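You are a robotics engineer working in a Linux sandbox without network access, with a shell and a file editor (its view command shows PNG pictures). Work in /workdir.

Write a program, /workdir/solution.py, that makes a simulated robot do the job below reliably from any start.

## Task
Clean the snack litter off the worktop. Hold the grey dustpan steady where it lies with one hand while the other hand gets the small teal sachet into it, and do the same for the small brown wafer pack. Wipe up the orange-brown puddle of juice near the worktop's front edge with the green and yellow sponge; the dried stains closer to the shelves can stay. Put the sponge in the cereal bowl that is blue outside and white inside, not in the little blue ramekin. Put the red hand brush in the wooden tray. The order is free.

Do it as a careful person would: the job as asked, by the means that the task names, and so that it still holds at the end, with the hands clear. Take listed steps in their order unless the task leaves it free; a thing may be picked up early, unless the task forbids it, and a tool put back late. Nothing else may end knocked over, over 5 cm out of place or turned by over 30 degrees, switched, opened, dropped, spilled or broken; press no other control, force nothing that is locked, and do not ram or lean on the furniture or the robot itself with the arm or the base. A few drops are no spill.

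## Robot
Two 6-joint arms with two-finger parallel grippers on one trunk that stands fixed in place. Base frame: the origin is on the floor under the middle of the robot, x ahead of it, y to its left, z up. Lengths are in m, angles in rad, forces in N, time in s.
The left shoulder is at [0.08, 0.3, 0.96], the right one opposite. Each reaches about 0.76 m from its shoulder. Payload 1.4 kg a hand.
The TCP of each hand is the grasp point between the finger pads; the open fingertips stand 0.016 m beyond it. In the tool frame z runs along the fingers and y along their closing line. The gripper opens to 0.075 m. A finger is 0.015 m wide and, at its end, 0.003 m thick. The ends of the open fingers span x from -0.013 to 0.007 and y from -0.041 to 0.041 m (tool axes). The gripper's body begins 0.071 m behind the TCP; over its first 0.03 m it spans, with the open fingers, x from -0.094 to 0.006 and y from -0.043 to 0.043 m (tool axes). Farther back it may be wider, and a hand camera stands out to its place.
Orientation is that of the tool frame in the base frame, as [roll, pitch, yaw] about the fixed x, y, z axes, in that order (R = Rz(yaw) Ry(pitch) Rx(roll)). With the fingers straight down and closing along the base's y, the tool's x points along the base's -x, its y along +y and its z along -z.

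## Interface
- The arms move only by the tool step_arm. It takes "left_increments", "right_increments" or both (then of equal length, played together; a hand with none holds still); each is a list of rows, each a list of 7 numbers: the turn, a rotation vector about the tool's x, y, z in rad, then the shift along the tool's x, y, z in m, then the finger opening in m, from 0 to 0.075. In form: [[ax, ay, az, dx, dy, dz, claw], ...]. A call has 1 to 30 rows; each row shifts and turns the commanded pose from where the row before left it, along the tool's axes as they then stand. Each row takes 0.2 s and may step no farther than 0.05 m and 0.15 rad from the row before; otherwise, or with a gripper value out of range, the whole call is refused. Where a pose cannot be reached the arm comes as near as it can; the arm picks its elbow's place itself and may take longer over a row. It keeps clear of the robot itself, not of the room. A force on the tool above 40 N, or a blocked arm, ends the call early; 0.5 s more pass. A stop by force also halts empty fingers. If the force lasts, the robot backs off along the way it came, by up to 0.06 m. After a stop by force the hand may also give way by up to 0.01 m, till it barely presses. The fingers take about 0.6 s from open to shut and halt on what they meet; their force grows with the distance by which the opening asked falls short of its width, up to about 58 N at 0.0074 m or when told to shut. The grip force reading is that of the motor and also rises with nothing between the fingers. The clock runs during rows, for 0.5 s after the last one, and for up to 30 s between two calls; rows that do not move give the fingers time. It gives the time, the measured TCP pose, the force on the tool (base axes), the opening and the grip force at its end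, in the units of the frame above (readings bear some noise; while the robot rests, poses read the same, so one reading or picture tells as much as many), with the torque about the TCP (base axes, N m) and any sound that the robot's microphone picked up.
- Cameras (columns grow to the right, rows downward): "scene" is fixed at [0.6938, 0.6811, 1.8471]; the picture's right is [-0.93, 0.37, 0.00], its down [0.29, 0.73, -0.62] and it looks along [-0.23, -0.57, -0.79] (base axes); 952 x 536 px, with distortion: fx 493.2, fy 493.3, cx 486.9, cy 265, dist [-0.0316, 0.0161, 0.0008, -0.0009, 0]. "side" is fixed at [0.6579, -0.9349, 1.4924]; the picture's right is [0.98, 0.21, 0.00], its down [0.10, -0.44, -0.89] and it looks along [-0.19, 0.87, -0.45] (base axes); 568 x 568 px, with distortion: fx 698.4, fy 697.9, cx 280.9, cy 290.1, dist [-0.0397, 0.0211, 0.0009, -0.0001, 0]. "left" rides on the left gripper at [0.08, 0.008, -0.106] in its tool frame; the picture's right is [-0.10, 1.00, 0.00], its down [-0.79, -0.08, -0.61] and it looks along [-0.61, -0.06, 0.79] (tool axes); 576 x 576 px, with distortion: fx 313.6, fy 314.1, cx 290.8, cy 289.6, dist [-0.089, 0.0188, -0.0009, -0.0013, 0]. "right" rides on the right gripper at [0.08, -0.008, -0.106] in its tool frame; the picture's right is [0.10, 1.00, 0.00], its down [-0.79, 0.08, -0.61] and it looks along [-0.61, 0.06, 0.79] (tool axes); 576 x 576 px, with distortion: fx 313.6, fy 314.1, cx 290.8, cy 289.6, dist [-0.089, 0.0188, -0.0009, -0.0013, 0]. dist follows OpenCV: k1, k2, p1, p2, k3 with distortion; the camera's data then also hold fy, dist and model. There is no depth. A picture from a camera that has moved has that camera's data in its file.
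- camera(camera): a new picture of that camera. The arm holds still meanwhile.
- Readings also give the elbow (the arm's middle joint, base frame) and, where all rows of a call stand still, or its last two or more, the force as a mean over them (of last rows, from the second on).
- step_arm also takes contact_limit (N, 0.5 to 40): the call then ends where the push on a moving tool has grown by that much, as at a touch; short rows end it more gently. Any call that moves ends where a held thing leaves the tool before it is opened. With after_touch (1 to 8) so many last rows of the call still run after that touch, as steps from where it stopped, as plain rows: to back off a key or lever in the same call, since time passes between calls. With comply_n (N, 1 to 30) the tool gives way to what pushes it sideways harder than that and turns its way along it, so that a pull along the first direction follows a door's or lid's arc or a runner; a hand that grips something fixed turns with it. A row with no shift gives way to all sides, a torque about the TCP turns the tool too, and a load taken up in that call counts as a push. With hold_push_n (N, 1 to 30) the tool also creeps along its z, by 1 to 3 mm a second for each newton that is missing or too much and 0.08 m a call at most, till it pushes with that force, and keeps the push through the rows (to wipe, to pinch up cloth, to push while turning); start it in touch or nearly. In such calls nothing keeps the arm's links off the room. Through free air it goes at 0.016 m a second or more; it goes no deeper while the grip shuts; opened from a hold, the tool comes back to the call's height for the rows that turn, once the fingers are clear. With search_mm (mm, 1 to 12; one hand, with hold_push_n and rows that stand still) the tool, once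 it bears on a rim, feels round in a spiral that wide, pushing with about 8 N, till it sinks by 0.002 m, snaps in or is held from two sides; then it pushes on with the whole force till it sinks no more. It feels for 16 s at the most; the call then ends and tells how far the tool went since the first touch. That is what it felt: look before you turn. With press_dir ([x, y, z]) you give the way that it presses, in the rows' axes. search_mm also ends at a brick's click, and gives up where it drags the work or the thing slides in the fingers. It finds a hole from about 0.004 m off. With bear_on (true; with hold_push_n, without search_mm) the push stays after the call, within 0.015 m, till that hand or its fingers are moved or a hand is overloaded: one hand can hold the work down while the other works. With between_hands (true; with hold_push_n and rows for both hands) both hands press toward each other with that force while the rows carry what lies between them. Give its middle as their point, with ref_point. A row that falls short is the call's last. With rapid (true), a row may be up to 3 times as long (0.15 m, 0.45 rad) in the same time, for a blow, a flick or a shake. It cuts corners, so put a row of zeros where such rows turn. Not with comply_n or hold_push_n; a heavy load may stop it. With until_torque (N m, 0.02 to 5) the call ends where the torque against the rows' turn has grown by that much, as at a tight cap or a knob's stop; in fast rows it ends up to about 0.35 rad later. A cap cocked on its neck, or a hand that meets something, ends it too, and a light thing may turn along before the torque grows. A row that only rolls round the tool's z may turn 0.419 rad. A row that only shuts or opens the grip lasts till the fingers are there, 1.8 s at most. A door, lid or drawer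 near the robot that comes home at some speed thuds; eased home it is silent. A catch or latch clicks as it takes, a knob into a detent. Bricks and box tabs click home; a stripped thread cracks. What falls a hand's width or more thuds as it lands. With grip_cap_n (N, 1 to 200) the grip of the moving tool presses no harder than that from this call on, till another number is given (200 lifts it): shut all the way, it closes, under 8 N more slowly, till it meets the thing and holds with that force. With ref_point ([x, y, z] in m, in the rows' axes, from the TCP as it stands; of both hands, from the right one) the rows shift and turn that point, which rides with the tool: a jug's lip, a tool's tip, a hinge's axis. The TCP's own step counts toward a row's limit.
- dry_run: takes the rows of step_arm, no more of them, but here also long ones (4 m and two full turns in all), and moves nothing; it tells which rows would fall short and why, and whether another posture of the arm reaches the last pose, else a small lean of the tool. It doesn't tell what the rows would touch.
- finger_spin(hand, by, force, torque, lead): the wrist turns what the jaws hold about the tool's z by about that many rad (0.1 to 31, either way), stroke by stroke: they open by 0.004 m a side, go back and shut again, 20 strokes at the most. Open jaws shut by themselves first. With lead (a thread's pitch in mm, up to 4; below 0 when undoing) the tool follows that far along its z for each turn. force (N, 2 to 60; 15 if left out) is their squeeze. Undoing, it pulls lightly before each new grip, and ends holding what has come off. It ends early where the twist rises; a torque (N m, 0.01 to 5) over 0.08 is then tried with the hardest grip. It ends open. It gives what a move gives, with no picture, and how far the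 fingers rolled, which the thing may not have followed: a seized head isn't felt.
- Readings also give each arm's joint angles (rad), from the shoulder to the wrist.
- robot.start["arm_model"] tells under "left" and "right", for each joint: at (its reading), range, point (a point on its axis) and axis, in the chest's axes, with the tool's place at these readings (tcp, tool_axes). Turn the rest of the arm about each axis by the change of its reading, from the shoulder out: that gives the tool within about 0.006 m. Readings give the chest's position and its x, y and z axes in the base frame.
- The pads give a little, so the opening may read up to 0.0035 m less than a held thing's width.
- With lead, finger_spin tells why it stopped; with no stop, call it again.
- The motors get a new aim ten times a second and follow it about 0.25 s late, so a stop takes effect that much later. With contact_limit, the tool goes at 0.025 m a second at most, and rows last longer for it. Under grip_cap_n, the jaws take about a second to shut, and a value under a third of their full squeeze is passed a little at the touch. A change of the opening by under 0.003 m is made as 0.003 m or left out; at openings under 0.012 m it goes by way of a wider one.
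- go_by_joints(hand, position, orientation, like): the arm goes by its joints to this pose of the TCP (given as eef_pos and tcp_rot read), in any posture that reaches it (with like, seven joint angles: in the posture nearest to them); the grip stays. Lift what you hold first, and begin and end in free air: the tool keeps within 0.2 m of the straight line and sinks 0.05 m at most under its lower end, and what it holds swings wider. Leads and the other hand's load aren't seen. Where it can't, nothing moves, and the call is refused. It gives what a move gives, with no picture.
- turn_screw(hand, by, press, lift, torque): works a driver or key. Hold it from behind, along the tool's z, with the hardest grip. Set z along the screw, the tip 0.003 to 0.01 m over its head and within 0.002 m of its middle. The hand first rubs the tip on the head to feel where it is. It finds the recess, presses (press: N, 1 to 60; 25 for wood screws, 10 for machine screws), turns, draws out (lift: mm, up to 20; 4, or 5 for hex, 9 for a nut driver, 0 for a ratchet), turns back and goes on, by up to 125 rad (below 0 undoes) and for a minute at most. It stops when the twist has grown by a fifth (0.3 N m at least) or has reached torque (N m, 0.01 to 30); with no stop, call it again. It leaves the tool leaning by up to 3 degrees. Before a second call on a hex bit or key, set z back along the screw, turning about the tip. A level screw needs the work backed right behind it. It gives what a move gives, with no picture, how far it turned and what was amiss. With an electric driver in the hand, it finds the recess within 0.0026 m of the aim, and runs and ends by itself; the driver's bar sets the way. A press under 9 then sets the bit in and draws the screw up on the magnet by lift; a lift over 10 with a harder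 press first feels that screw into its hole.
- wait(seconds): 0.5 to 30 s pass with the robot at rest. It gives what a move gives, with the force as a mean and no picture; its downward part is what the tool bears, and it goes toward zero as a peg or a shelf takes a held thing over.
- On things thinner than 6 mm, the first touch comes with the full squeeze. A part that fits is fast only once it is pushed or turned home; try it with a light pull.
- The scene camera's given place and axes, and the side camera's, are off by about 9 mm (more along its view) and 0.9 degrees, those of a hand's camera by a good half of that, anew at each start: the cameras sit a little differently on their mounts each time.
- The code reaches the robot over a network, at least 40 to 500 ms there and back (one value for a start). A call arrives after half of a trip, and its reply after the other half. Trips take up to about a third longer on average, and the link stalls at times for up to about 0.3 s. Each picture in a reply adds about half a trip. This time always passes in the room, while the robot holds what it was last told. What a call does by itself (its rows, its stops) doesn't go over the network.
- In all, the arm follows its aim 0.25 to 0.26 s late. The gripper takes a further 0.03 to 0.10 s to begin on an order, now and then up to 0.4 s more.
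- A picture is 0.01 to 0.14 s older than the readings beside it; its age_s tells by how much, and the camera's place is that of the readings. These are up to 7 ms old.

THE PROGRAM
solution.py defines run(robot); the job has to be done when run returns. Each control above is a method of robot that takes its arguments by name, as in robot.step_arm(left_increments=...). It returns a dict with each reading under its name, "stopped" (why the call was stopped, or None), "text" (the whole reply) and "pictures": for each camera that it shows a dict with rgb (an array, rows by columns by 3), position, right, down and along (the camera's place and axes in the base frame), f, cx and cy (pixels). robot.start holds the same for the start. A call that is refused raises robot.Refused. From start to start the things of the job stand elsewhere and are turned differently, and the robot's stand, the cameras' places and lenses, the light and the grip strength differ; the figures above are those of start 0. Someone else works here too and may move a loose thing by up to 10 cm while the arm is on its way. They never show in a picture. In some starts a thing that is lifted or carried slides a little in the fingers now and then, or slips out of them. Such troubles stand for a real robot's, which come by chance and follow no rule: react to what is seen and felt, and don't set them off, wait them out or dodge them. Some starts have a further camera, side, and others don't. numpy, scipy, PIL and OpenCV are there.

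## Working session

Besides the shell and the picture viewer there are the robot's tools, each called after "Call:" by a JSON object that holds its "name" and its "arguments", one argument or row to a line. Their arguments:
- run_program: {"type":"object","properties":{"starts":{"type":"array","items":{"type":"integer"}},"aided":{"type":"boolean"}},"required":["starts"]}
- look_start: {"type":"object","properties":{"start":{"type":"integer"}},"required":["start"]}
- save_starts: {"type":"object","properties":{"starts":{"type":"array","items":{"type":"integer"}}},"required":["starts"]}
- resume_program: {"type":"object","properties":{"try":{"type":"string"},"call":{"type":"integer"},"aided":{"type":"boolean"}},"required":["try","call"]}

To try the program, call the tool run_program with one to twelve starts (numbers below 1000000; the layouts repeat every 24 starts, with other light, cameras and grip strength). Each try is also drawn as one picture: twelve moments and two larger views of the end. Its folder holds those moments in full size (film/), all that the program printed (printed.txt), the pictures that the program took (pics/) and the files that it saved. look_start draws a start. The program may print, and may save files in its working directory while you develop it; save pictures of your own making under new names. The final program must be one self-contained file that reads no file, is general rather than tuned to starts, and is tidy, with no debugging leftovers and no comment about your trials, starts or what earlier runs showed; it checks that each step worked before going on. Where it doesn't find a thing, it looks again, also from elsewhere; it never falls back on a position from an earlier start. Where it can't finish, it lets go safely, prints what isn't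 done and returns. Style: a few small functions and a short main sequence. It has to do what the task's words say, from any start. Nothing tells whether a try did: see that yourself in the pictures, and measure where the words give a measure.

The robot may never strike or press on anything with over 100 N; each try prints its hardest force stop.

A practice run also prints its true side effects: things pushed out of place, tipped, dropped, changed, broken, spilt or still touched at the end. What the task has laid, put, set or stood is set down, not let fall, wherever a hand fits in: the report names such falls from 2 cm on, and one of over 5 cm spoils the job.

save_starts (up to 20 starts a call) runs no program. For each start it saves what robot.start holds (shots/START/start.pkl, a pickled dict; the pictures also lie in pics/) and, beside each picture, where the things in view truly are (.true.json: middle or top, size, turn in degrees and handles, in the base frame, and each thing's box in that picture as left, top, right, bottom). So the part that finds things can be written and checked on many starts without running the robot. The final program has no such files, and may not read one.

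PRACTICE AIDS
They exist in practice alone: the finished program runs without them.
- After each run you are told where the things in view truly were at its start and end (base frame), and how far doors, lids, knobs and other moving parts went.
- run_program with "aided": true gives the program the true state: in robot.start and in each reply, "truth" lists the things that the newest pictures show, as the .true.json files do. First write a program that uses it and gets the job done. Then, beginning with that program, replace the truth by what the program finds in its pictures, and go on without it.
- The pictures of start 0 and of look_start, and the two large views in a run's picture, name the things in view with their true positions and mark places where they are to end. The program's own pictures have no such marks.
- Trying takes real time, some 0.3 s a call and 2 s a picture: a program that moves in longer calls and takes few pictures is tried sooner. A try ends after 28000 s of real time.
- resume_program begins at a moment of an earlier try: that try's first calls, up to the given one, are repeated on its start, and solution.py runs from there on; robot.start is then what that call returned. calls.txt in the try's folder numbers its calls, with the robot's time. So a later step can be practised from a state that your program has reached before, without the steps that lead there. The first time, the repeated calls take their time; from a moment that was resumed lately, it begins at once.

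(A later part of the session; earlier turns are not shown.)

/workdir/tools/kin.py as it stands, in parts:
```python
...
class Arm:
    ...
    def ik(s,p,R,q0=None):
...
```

View /workdir/view/a.png

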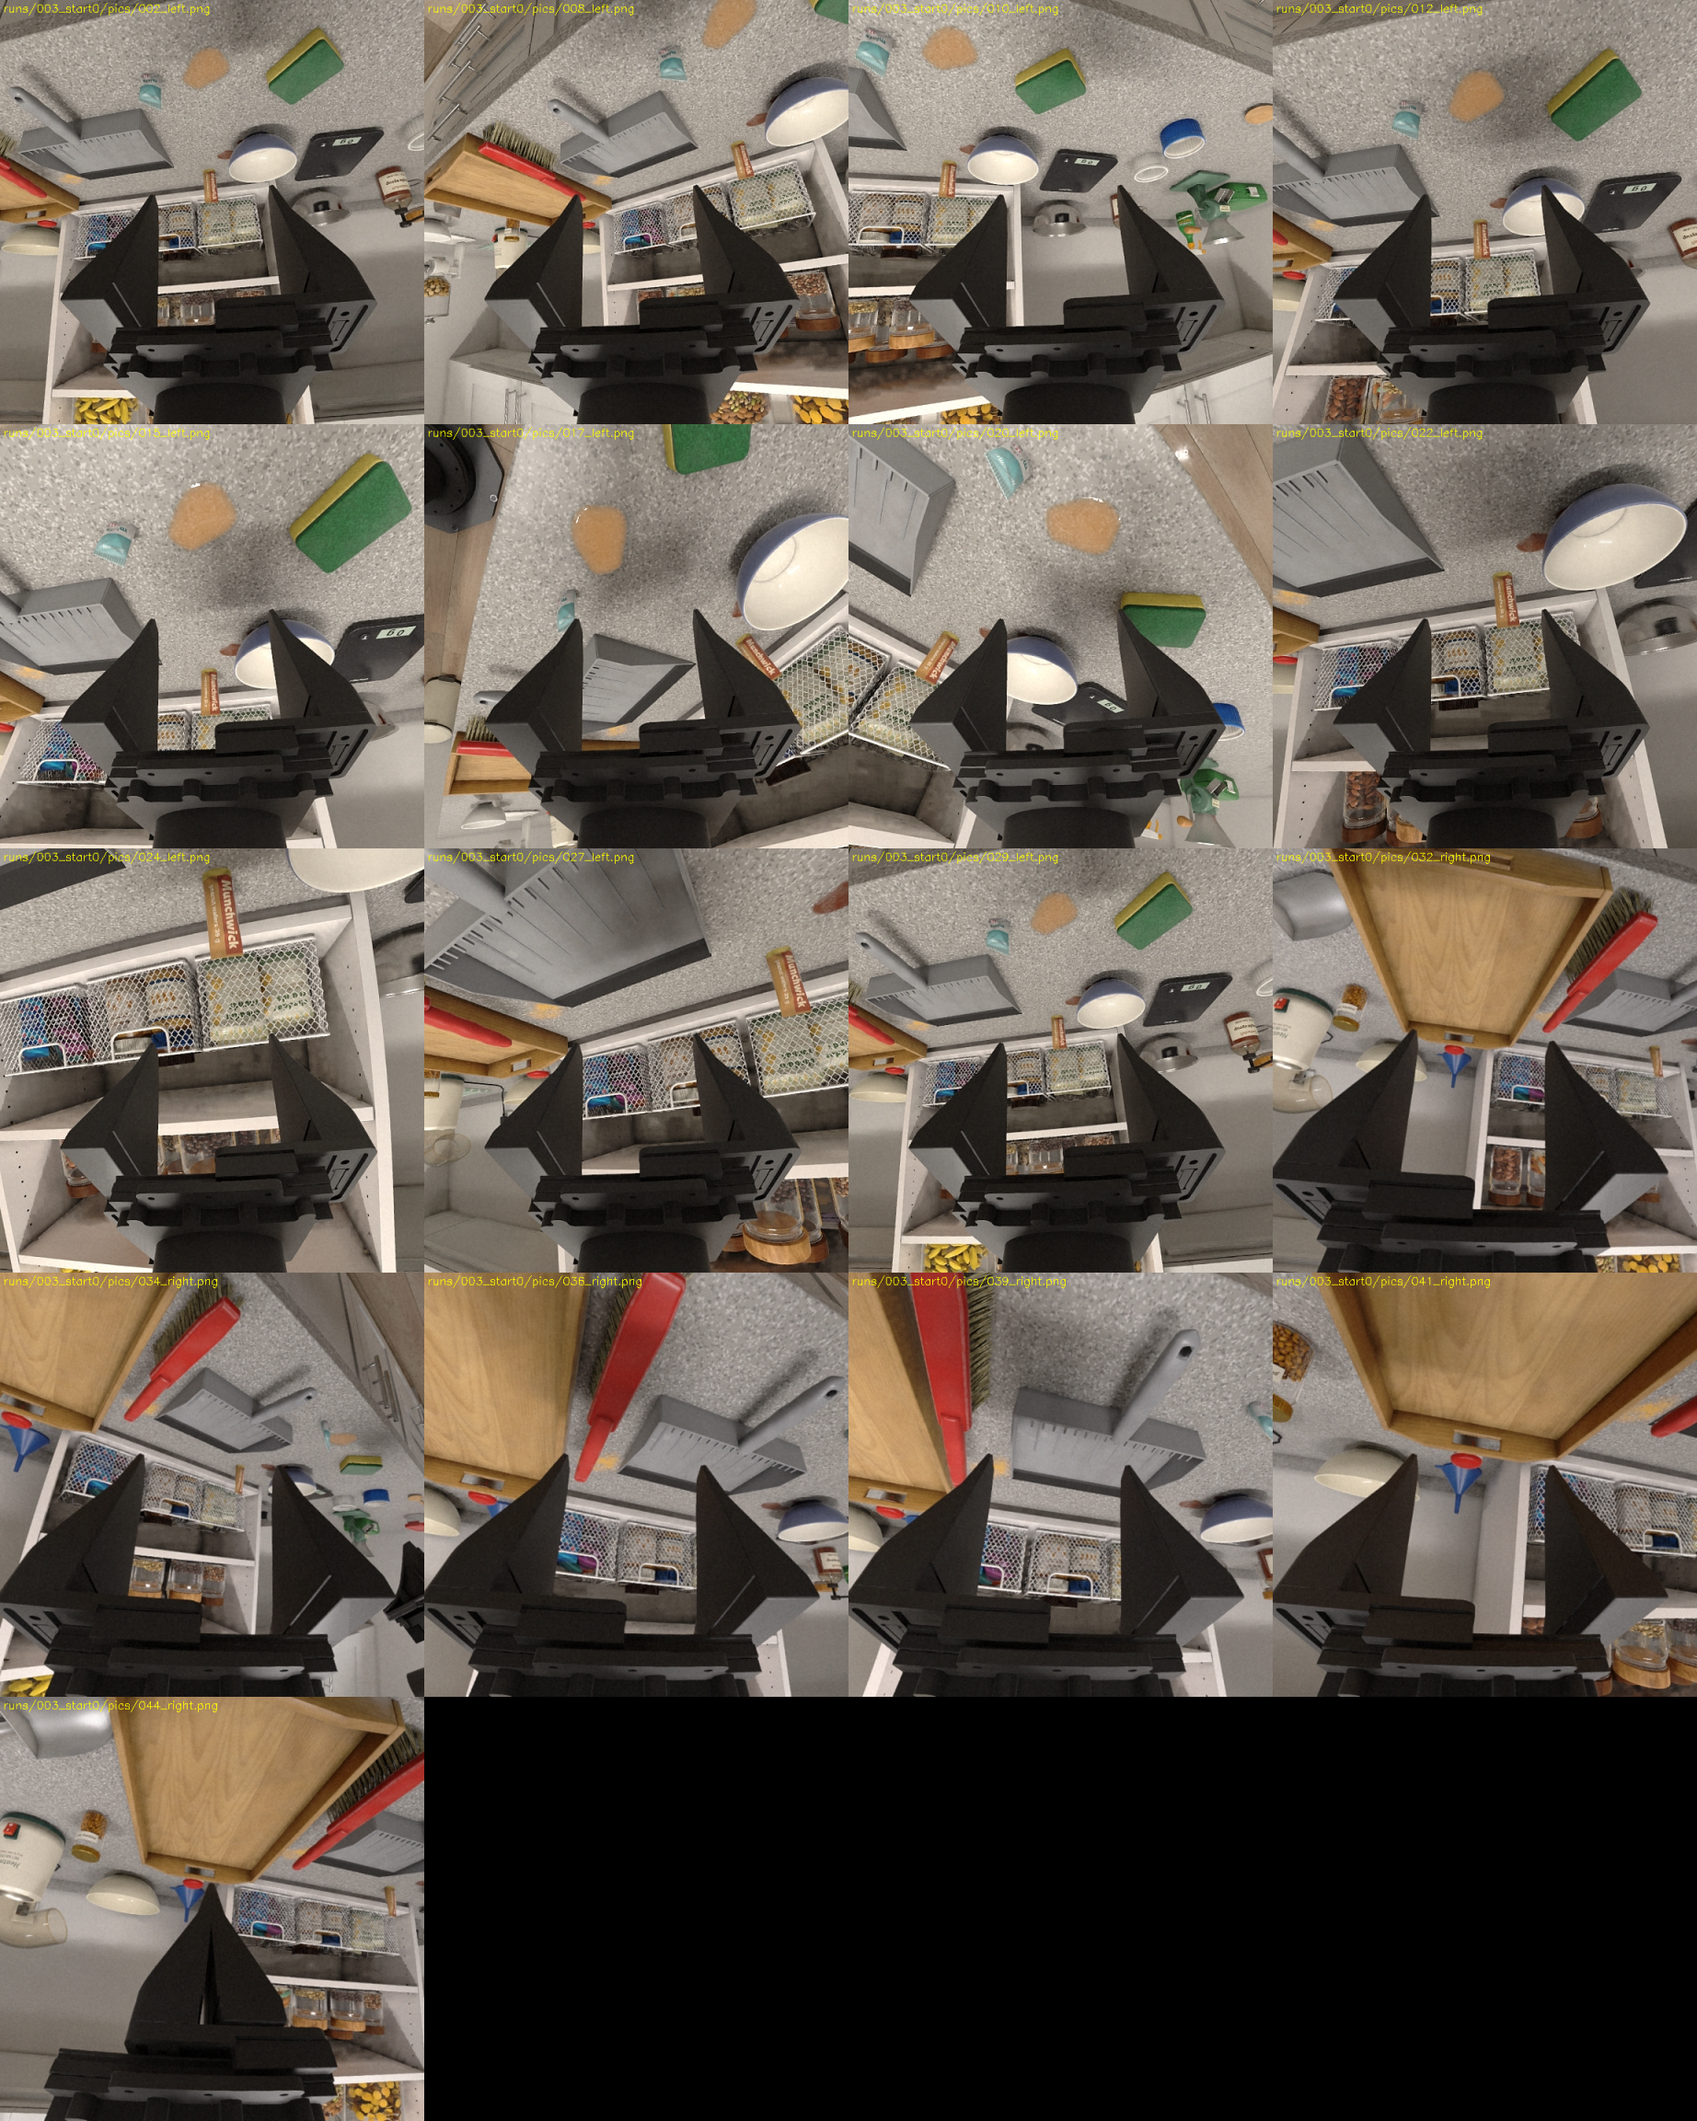

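```bash
cd /workdir; cat > tools/cam.py <<'E'
import numpy as np,cv2
from scipy.spatial.transform import Rotation as Rot
class Cam:
    def __init__(s,p):
        s.rgb=p['rgb'];s.p=np.array(p['position'],float)
        s.R=Rot.from_matrix(np.array([p['right'],p['down'],p['along']]).T).as_matrix()
        s.K=np.array([[p['f'],0,p['cx']],[0,p.get('fy',p['f']),p['cy']],[0,0,1]]);s.d=np.array(p.get('dist',np.zeros(5)),float)
    def proj(s,P,p=None,R=None):
        p=s.p if p is None else p;R=s.R if R is None else R
        X=(np.asarray(P,float).reshape(-1,3)-p)@R
        return cv2.projectPoints(X,np.zeros(3),np.zeros(3),s.K,s.d)[0].reshape(-1,2)
    def norm(s,uv):
        n=cv2.undistortPointsIter(np.asarray(uv,float).reshape(-1,1,2),s.K,s.d,None,None,(3,20,1e-6)).reshape(-1,2)
        return np.c_[n,np.ones(len(n))]
    def plane(s,uv,z):
        d=s.norm(uv)@s.R.T
        return s.p+d*((z-s.p[2])/d[:,2:])
    def top(s,z=0.88,x=(0.25,0.9),y=(-0.7,0.7),res=0.0015):
        xs=np.arange(x[1],x[0],-res);ys=np.arange(y[1],y[0],-res)
        X,Y=np.meshgrid(xs,ys,indexing='ij');P=np.stack([X,Y,np.full_like(X,z)],-1).reshape(-1,3)
        Q=(P-s.p)@s.R;n=Q[:,:2]/Q[:,2:];r2=(n**2).sum(1)
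        k1,k2,p1,p2,k3=s.d;f=1+k1*r2+k2*r2**2
        u=n[:,0]*f+2*p1*n[:,0]*n[:,1]+p2*(r2+2*n[:,0]**2);v=n[:,1]*f+p1*(r2+2*n[:,1]**2)+2*p2*n[:,0]*n[:,1]
        u=u*s.K[0,0]+s.K[0,2];v=v*s.K[1,1]+s.K[1,2];u[(Q[:,2]<0.01)|(r2>2.5)]=-9
        return cv2.remap(s.rgb,u.reshape(X.shape).astype('f'),v.reshape(X.shape).astype('f'),cv2.INTER_LINEAR)
E
python3 - <<'E'
import pickle,sys,numpy as np
sys.path.insert(0,'tools');from cam import *
L=pickle.load(open('runs/003_start0/log.pkl','rb'))
for h,c in L[1:5]:
    cam=Cam(c['pictures'][h])
    print(type(c['truth']))
    T=c['truth'] if isinstance(c['truth'],list) else c['truth']['things']
    for t in T:
        if t['name'] in('mint sachet','wafer pack','sponge'):
            if 'size' in t:
                S=np.array([[a,b,cc] for a in(-.5,.5) for b in(-.5,.5) for cc in(-.5,.5)])*t['size']
                P=S@Rot.from_euler('z',t['yaw'],degrees=True).as_matrix().T+t['centre']
            else:
                P=np.array([[x,y,z] for x,y,_ in t['corners'] for z in(.88,.912)])
            uv=cam.proj(P);print(t['name'],{k:v for k,v in t.items() if 'box' in k},np.round([*uv.min(0),*uv.max(0)]))
E
```

```text
<class 'list'>
mint sachet {} [184.  86. 221. 147.]
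wafer pack {} [271. 228. 292. 277.]
sponge {} [366.  35. 474. 143.]
<class 'list'>
mint sachet {} [322.  51. 365. 123.]
wafer pack {} [415. 194. 448. 252.]
sponge {} [ 534. -255.  842.   41.]
<class 'list'>
mint sachet {} [-18.   1.  54.  91.]
wafer pack {} [110. 208. 139. 266.]
sponge {} [225.  56. 324. 149.]
<class 'list'>
mint sachet {} [151. 121. 206. 189.]
wafer pack {} [266. 297. 290. 355.]
sponge {} [378.  65. 510. 194.]
```

```bash
cd /workdir; python3 - <<'E'
import pickle,sys,json,numpy as np
sys.path.insert(0,'tools');from cam import *
from scipy.optimize import least_squares
np.set_printoptions(suppress=True,precision=1,linewidth=150)
def corners(t):
    S=np.array([[a,b,cc] for a in(-.5,.5) for b in(-.5,.5) for cc in(-.5,.5)])*t['size']
    return S@Rot.from_euler('z',t['yaw'],degrees=True).as_matrix().T+t['centre']
for s in range(24):
    st=pickle.load(open(f'shots/{s}/start.pkl','rb'))
    out=[]
    for h in('left','scene','side'):
        cam=Cam(st['pictures'][h]);T=json.load(open(f'shots/{s}/pics/000_{h}.true.json'))['things']
        for t in T:
            if t['name'] in('mint sachet','wafer pack') and 'box' in t:
                b=np.array(t['box']);P=cam.plane([(b[:2]+b[2:])/2],t['centre'][2])[0]
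                out.append(f"{h[:2]} {t['name'][0]} {np.round((P-t['centre'])[:2]*1000)}")
    print(s,*out,sep=' | ')
E
```

```text
0 | le m [ 3. 12.] | sc m [ 7. 33.] | sc w [-3. 28.] | si m [-2. -8.] | si w [ -5. -11.]
1 | le m [-25.  -7.] | le w [-113.    4.] | sc m [5. 3.] | sc w [10.  0.] | si m [ -6. -11.] | si w [-13. -13.]
2 | le m [-3. -7.] | le w [-27.  22.] | sc m [18. 16.] | sc w [18.  9.] | si m [-6.  4.] | si w [-1. -7.]
3 | le w [-34.  25.] | sc m [ 12. -34.] | sc w [  9. -35.] | si m [  4. -20.] | si w [  0. -19.]
4 | le m [-24.   1.] | le w [-44.   6.] | sc m [-8.  1.] | sc w [-6.  0.] | si m [ 6. -3.] | si w [ -4. -23.]
5 | le m [-10.   5.] | le w [18. -9.] | sc m [ 0. -4.] | sc w [-1. -8.] | si m [12. 41.] | si w [ 9. 23.]
6 | le m [-34.   5.] | le w [-40.   4.] | sc m [-12. -10.] | sc w [-14. -18.] | si m [ 7. -1.] | si w [  5. -11.]
7 | le m [4. 8.] | le w [-64.  28.] | sc m [ -2. -27.] | sc w [ -8. -36.] | si m [-1.  2.] | si w [ -1. -25.]
8 | sc m [-6. 14.] | sc w [-2. -8.] | si m [ 6. 20.] | si w [ -6. -40.]
9 | le m [-11.  -5.] | le w [-4. -4.] | sc m [ -6. -17.] | sc w [ -4. -14.] | si m [0. 5.] | si w [-4.  1.]
10 | le m [22. 13.] | le w [-10.  27.] | sc m [-9. -8.] | sc w [-7.  3.] | si m [-13. -27.] | si w [-9.  0.]
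11 | le m [ 2. -5.] | sc m [-6. 34.] | sc w [-3.  7.] | si m [-12. -39.] | si w [  0. -18.]
12 | le m [-10.  24.] | sc m [-6. -8.] | sc w [-7.  1.] | si m [5. 3.] | si w [7. 6.]
13 | le m [-15.  40.] | le w [-9. 39.] | sc m [-26. -20.] | sc w [-31. -17.] | si m [ 13. -13.] | si w [13. 12.]
14 | le m [45.  2.] | le w [26. 12.] | sc m [-1. -7.] | sc w [-1. -9.] | si m [-1. -9.] | si w [-0. -4.]
15 | le m [-5. -7.] | le w [-32.   1.] | sc m [ -6. -15.] | sc w [ -9. -15.] | si m [-10.  -9.] | si w [ -9. -20.]
16 | le m [-17.   6.] | le w [-60.  14.] | sc m [ 3. 13.] | sc w [0. 6.] | si m [  6. -11.] | si w [  5. -23.]
17 | le m [4. 9.] | le w [30. -6.] | sc m [-21.  -6.] | sc w [-22.   3.] | si m [ 6. 25.] | si w [ 6. 11.]
18 | le m [-24.  -1.] | le w [-94.   6.] | sc m [ 6. -1.] | sc w [ -2. -36.] | si m [13.  5.] | si w [ 28. -60.]
19 | le w [14.  7.] | sc m [-1. -7.] | sc w [ 0. -5.] | si m [ 6. 17.] | si w [ -3. -36.]
20 | le m [-18.  -1.] | le w [-112.   27.] | sc m [12. -7.] | sc w [14. -8.] | si m [-16.   1.] | si w [-15.   8.]
21 | le m [-4. -1.] | sc m [-16.  18.] | sc w [-13.  22.] | si m [-4. 15.] | si w [-4. 15.]
22 | le m [-13.  10.] | le w [-32.  29.] | sc m [  5. -12.] | sc w [  6. -13.] | si m [-17.  -3.] | si w [-16.  -8.]
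23 | le m [-8. 21.] | le w [-73.  24.] | sc m [-3. 17.] | sc w [-7. 14.] | si m [  2. -37.] | si w [ -4. -26.]
```

```bash
cd /workdir; cat > tools/ba.py <<'E'
import pickle,sys,numpy as np,cv2,itertools
sys.path.insert(0,'tools');from cam import *
from scipy.optimize import least_squares
from scipy.sparse import lil_matrix
np.set_printoptions(suppress=True,precision=1,linewidth=170)
def feats(cam,hand):
    g=cv2.cvtColor(cam.rgb,cv2.COLOR_RGB2GRAY)
    m=np.full(g.shape,255,np.uint8)
    if hand:
        m[400:]=0
        dark=cv2.GaussianBlur(g,(0,0),2)<55;dark[:230]=0
        m[cv2.dilate(dark.astype('u1'),np.ones((13,13)))>0]=0
    k,d=cv2.SIFT_create(4000,contrastThreshold=0.015).detectAndCompute(g,m)
    return cam.norm([x.pt for x in k]),d
def match(cams,hands):
    F=[feats(c,h) for c,h in zip(cams,hands)];M=[]
    for i,j in itertools.combinations(range(len(cams)),2):
        mm=cv2.BFMatcher().knnMatch(F[i][1],F[j][1],k=2)
        g=np.array([(a.queryIdx,a.trainIdx) for a,b in mm if a.distance<0.75*b.distance])
        if len(g)<20:continue
        a,b=F[i][0][g[:,0]],F[j][0][g[:,1]]
        E,inl=cv2.findEssentialMat(a[:,:2],b[:,:2],np.eye(3),cv2.RANSAC,0.999,1/314)
        inl=inl.ravel()>0
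        if inl.sum()>=18:M.append((i,j,a[inl],b[inl]))
    return M
if __name__=='__main__':
    L=pickle.load(open(sys.argv[1],'rb'))
    L=[(h,c) for h,c in L if h in('left','right')]
    cams=[Cam(c['pictures'][h]) for h,c in L]
    M=match(cams,[1]*len(cams))
    print([(i,j,len(a)) for i,j,a,b in M])
    pickle.dump(M,open('/tmp/M.pkl','wb'))
E
time python3 tools/ba.py runs/003_start0/log.pkl
```

```text
[(0, 1, 154), (0, 2, 114), (0, 3, 390), (0, 4, 211), (0, 5, 105), (0, 6, 106), (0, 7, 30), (0, 10, 576), (1, 2, 32), (1, 3, 108), (1, 4, 59), (1, 5, 52), (1, 6, 68), (1, 7, 30), (1, 9, 18), (1, 10, 145), (2, 3, 133), (2, 4, 109), (2, 5, 39), (2, 6, 129), (2, 7, 28), (2, 10, 123), (3, 4, 555), (3, 5, 283), (3, 6, 291), (3, 7, 33), (3, 8, 20), (3, 10, 386), (4, 5, 396), (4, 6, 458), (4, 7, 42), (4, 10, 237), (5, 6, 190), (5, 7, 26), (5, 10, 110), (6, 7, 69), (6, 9, 28), (6, 10, 113), (7, 8, 41), (7, 9, 43), (7, 10, 37), (8, 9, 56), (8, 10, 25), (9, 10, 20), (11, 12, 39), (11, 13, 26), (11, 15, 24), (11, 16, 109), (12, 13, 111), (12, 14, 34), (12, 15, 20), (12, 16, 32), (13, 14, 237), (15, 16, 27)]
real	0m10.561s
user	0m15.041s
sys	0m0.287s
```

```bash
cd /workdir; cat > tools/ba2.py <<'E'
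import sys;sys.path.insert(0,'tools')
from ba import *
from kin import Arm
L0=pickle.load(open('runs/003_start0/log.pkl','rb'));st=L0[0][1]
L=[(h,c) for h,c in L0 if h=='left']
cams=[Cam(c['pictures'][h]) for h,c in L];n=len(cams)
M=[m for m in pickle.load(open('/tmp/M.pkl','rb')) if m[1]<n]
I=np.concatenate([[m[0]]*len(m[2]) for m in M]);J=np.concatenate([[m[1]]*len(m[2]) for m in M]);A=np.vstack([m[2] for m in M]);B=np.vstack([m[3] for m in M])
P0=np.array([c.p for c in cams]);R0=np.array([c.R for c in cams])
def poses(x):
    x=x.reshape(n,6);return P0+x[:,:3],Rot.from_rotvec(x[:,3:]).as_matrix()@R0
def planar(P,R):
    a=np.einsum('nij,nj->ni',R[I],A);X=P[I]+a*((0.88-P[I,2])/np.minimum(a[:,2],-1e-2))[:,None]
    b=np.einsum('nji,nj->ni',R[J],X-P[J]);return (b[:,:2]/b[:,2:]-B[:,:2])*314,X
def epi(P,R):
    a=np.einsum('nij,nj->ni',R[I],A);b=np.einsum('nij,nj->ni',R[J],B);t=P[J]-P[I]
    nn=np.cross(t,a);return 314*(nn*b).sum(1)/(np.linalg.norm(nn,axis=1)+.01)
# sponge centre as gauge
obs=[]
for k,c in enumerate(cams):
    hsv=cv2.cvtColor(c.rgb,cv2.COLOR_RGB2HSV);m=((hsv[...,0]>45)&(hsv[...,0]<80)&(hsv[...,1]>80)).astype('u1')
    m=cv2.morphologyEx(m,cv2.MORPH_OPEN,np.ones((3,3)))
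    cs=cv2.findContours(m,0,1)[0]
    if not cs: continue
    cc=max(cs,key=cv2.contourArea)[:,0]
    if k in(0,2,3,4,10): obs.append((k,c.norm(cc)))
def res(x,sel):
    P,R=poses(x);r,X=planar(P,R)
    return np.r_[r[sel].ravel(),epi(P,R)[~sel]*.5,(x.reshape(n,6)*[100,100,100,5,5,5]).ravel()]
x=np.zeros(n*6);_,X=planar(*poses(x))
sel=(X[:,0]>0.33)&(X[:,0]<0.8)&(np.abs(X[:,1])<.8)
for sc in(10,3,1):
    x=least_squares(res,x,args=(sel,),loss='cauchy',f_scale=sc,max_nfev=30).x
    r,X=planar(*poses(x));e=np.linalg.norm(r,axis=1);sel=e<sc*2+.5;print(sel.sum(),len(sel),np.median(e[sel]))
P,R=poses(x)
for k,nn in obs:
    a=nn@R[k].T;X=P[k]+a*((0.909-P[k,2])/a[:,2:]);r=cv2.minAreaRect((X[:,:2]*1000).astype('f'));print('sponge',np.round(r[0],1),np.round(r[1],1),round(r[2],1))
cam_in_tool=np.array([0.08,0.008,-0.106]);Rc=Rot.from_euler('xyz',st['left_tcp_rot']).as_matrix().T@Cam(st['pictures']['left']).R
arm=Arm(st['arm_model']['left'])
for k in range(n):
    Rt0=R0[k]@Rc.T;Rt=R[k]@Rc.T;t0=P0[k]-Rt0@cam_in_tool;t=P[k]-Rt@cam_in_tool
    q,_=arm.ik(t0,Rt0)
    print(k,np.round(t0*1000),'dtcp',(t-t0)*1000,'dcam',(P[k]-P0[k])*1000,'rot base',np.degrees(x.reshape(n,6)[k,3:]),'rot tool',np.degrees(Rt0.T@x.reshape(n,6)[k,3:]),'q',np.degrees(q))
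pickle.dump((P,R,P0,R0),open('/tmp/ba.pkl','wb'))
E
time python3 tools/ba2.py
```

```text
5967 6218 0.420092816672773
5721 6218 0.4433496473963693
5341 6218 0.2986727074838329
sponge [447.9 428.6] [41.8 87.2] 46.1
sponge [451.  432.4] [50.5 87.2] 45.8
sponge [457.3 435.3] [64.1 91.8] 47.3
sponge [458.1 435.5] [64.7 92. ] 46.2
sponge [447.6 428.1] [40.3 87.6] 45.9
0 [ 330.  299. 1146.] dtcp [ 0.  -1.8 -3.2] dcam [ 0.2 -0.7 -2.8] rot base [ 1.6  0.1 -1. ] rot tool [-0.7  0.1  1.7] q [  0.3 -11.   78.2  78.9  90.1   0.1]
1 [ 328.  201. 1147.] dtcp [ 3.9  3.1 -4.1] dcam [ 4.4  3.8 -3.8] rot base [ 1.7 -0.8 -1.1] rot tool [-1.   0.   1.9] q [19.2 -8.1 75.5 78.3 86.9 -4.5]
2 [ 330.  398. 1150.] dtcp [-3.3 -7.9 -3.2] dcam [-3.8 -6.4 -2.8] rot base [ 1.2  0.6 -1.1] rot tool [-0.4  0.1  1.7] q [-18.9  -7.8  74.9  78.2  93.1   4.5]
3 [ 400.  302. 1080.] dtcp [-0.3  0.2 -0.7] dcam [-0.   1.1 -0.3] rot base [ 1.1  0.1 -1.2] rot tool [-0.6  0.1  1.5] q [-0.1 10.  70.3 79.2 90.5  0.4]
4 [ 448.  300. 1031.] dtcp [-0.2  1.2  0.3] dcam [0.3 2.5 0.9] rot base [ 0.8  0.2 -1.3] rot tool [-0.4  0.2  1.5] q [ 0.  24.  63.  78.2 90.1  0.2]
5 [ 451.  299. 1026.] dtcp [3.7 2.4 1.3] dcam [5.4 2.6 2.4] rot base [ 0.8  0.1 -1.3] rot tool [-0.2  0.4  1.5] q [  5.   21.3  68.6  75.8  91.  -44.6]
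6 [ 451.  300. 1027.] dtcp [-2.6 -4.1 -0.6] dcam [-4.3 -2.6 -1.3] rot base [ 0.7 -0.  -1.7] rot tool [-0.1 -0.2  1.8] q [-4.9 21.2 68.6 75.7 89.1 44.6]
7 [ 547.  252. 1052.] dtcp [-3.   4.6 -1.7] dcam [-2.6  5.6 -0.9] rot base [ 1.9  0.1 -1.1] rot tool [-0.9  0.3  2. ] q [ 5.8 29.4 54.9 60.7 90.8  1.1]
8 [ 645.  248. 1081.] dtcp [-2.8 -0.8 -0.6] dcam [-2.8 -0.3  3.1] rot base [ 3.3  1.1 -0.2] rot tool [-1.7  1.4  2.7] q [ 5.2 37.4 46.3 41.7 90.2  0.2]
9 [ 551.  119. 1044.] dtcp [ 3.3 -3.6  3.3] dcam [ 4.2 -5.4  8.8] rot base [ 3.1  1.4 -0. ] rot tool [-1.9  2.3  1.6] q [20.4 33.2 52.7 54.7 90.3  0.1]
10 [ 332.  299. 1147.] dtcp [-0.2 -2.7 -3. ] dcam [ 0.  -1.3 -2.6] rot base [ 1.7  0.1 -1.2] rot tool [-0.7  0.1  1.9] q [  0.3 -11.1  78.2  78.4  90.3   0.2]
real	0m15.075s
user	0m28.451s
sys	0m0.188s
```

```bash
cd /workdir
cat > solution.py <<'E'
import numpy as np, pickle, time
from scipy.spatial.transform import Rotation as Rot
def orient(az,tilt,roll=0):
    az,tilt,roll=np.radians([az,tilt,roll])
    return Rot.from_euler('z',az).as_matrix()@Rot.from_euler('y',-tilt).as_matrix()@np.diag([-1.,1,-1])@Rot.from_euler('z',roll).as_matrix()
LOG=[]
def pose(r,h): return np.array(r[h+'_eef_pos']),Rot.from_euler('xyz',r[h+'_tcp_rot']).as_matrix()
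def rows(p0,R0,p1,R1,claw):
    rv=Rot.from_matrix(R0.T@R1).as_rotvec()
    n=int(max(1,np.ceil(np.linalg.norm(p1-p0)/0.03),np.ceil(np.linalg.norm(rv)/0.1)))
    out=[];R=R0
    for i in range(n):
        out.append([*(rv/n),*(R.T@(p1-p0)/n),claw]);R=R@Rot.from_rotvec(rv/n).as_matrix()
    return [[float(x) for x in r] for r in out]
def run(robot):
    S={'r':robot.start}
    LOG.append(('start',robot.start,robot.start))
    def go(h,p,R,claw=0.075,cam=True):
        p=np.array(p,float)
        r=S['r']=robot.step_arm(**{h+'_increments':rows(*pose(S['r'],h),p,R,claw)})
        pm,Rm=pose(r,h)
        print(h,'t',r['time_s'],'goal',p,'err mm',np.round((pm-p)*1000,1),'deg',np.round(np.degrees(Rot.from_matrix(Rm@R.T).as_rotvec()),1),r['stopped'])
        if cam:
            c=robot.camera(camera=h);LOG.append((h,c,r))
    for h,s in(('left',1),('right',-1)):
        go(h,[0.33,0.3*s,1.15],orient(0,35))
        go(h,[0.33,0.2*s,1.15],orient(-25*s,35))
        go(h,[0.33,0.4*s,1.15],orient(25*s,35))
        go(h,[0.40,0.3*s,1.08],orient(0,22))
        go(h,[0.45,0.3*s,1.03],orient(0,15,60))
        go(h,[0.45,0.3*s,1.02],orient(0,12))
        go(h,[0.45,0.3*s,1.03],orient(0,15,-60))
        go(h,[0.42,0.42*s,1.01],orient(0,10))
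        go(h,[0.55,0.25*s,1.04],orient(-5*s,32))
        go(h,[0.64,0.25*s,1.06],orient(-5*s,52))
        go(h,[0.55,0.12*s,1.05],orient(-20*s,40))
        go(h,[0.40,0.05*s,1.04],orient(-15*s,25))
        go(h,[0.33,0.3*s,1.15],orient(0,35),claw=0.0)
    pickle.dump(LOG,open('log.pkl','wb'))
E
```

```text
(no output)
```

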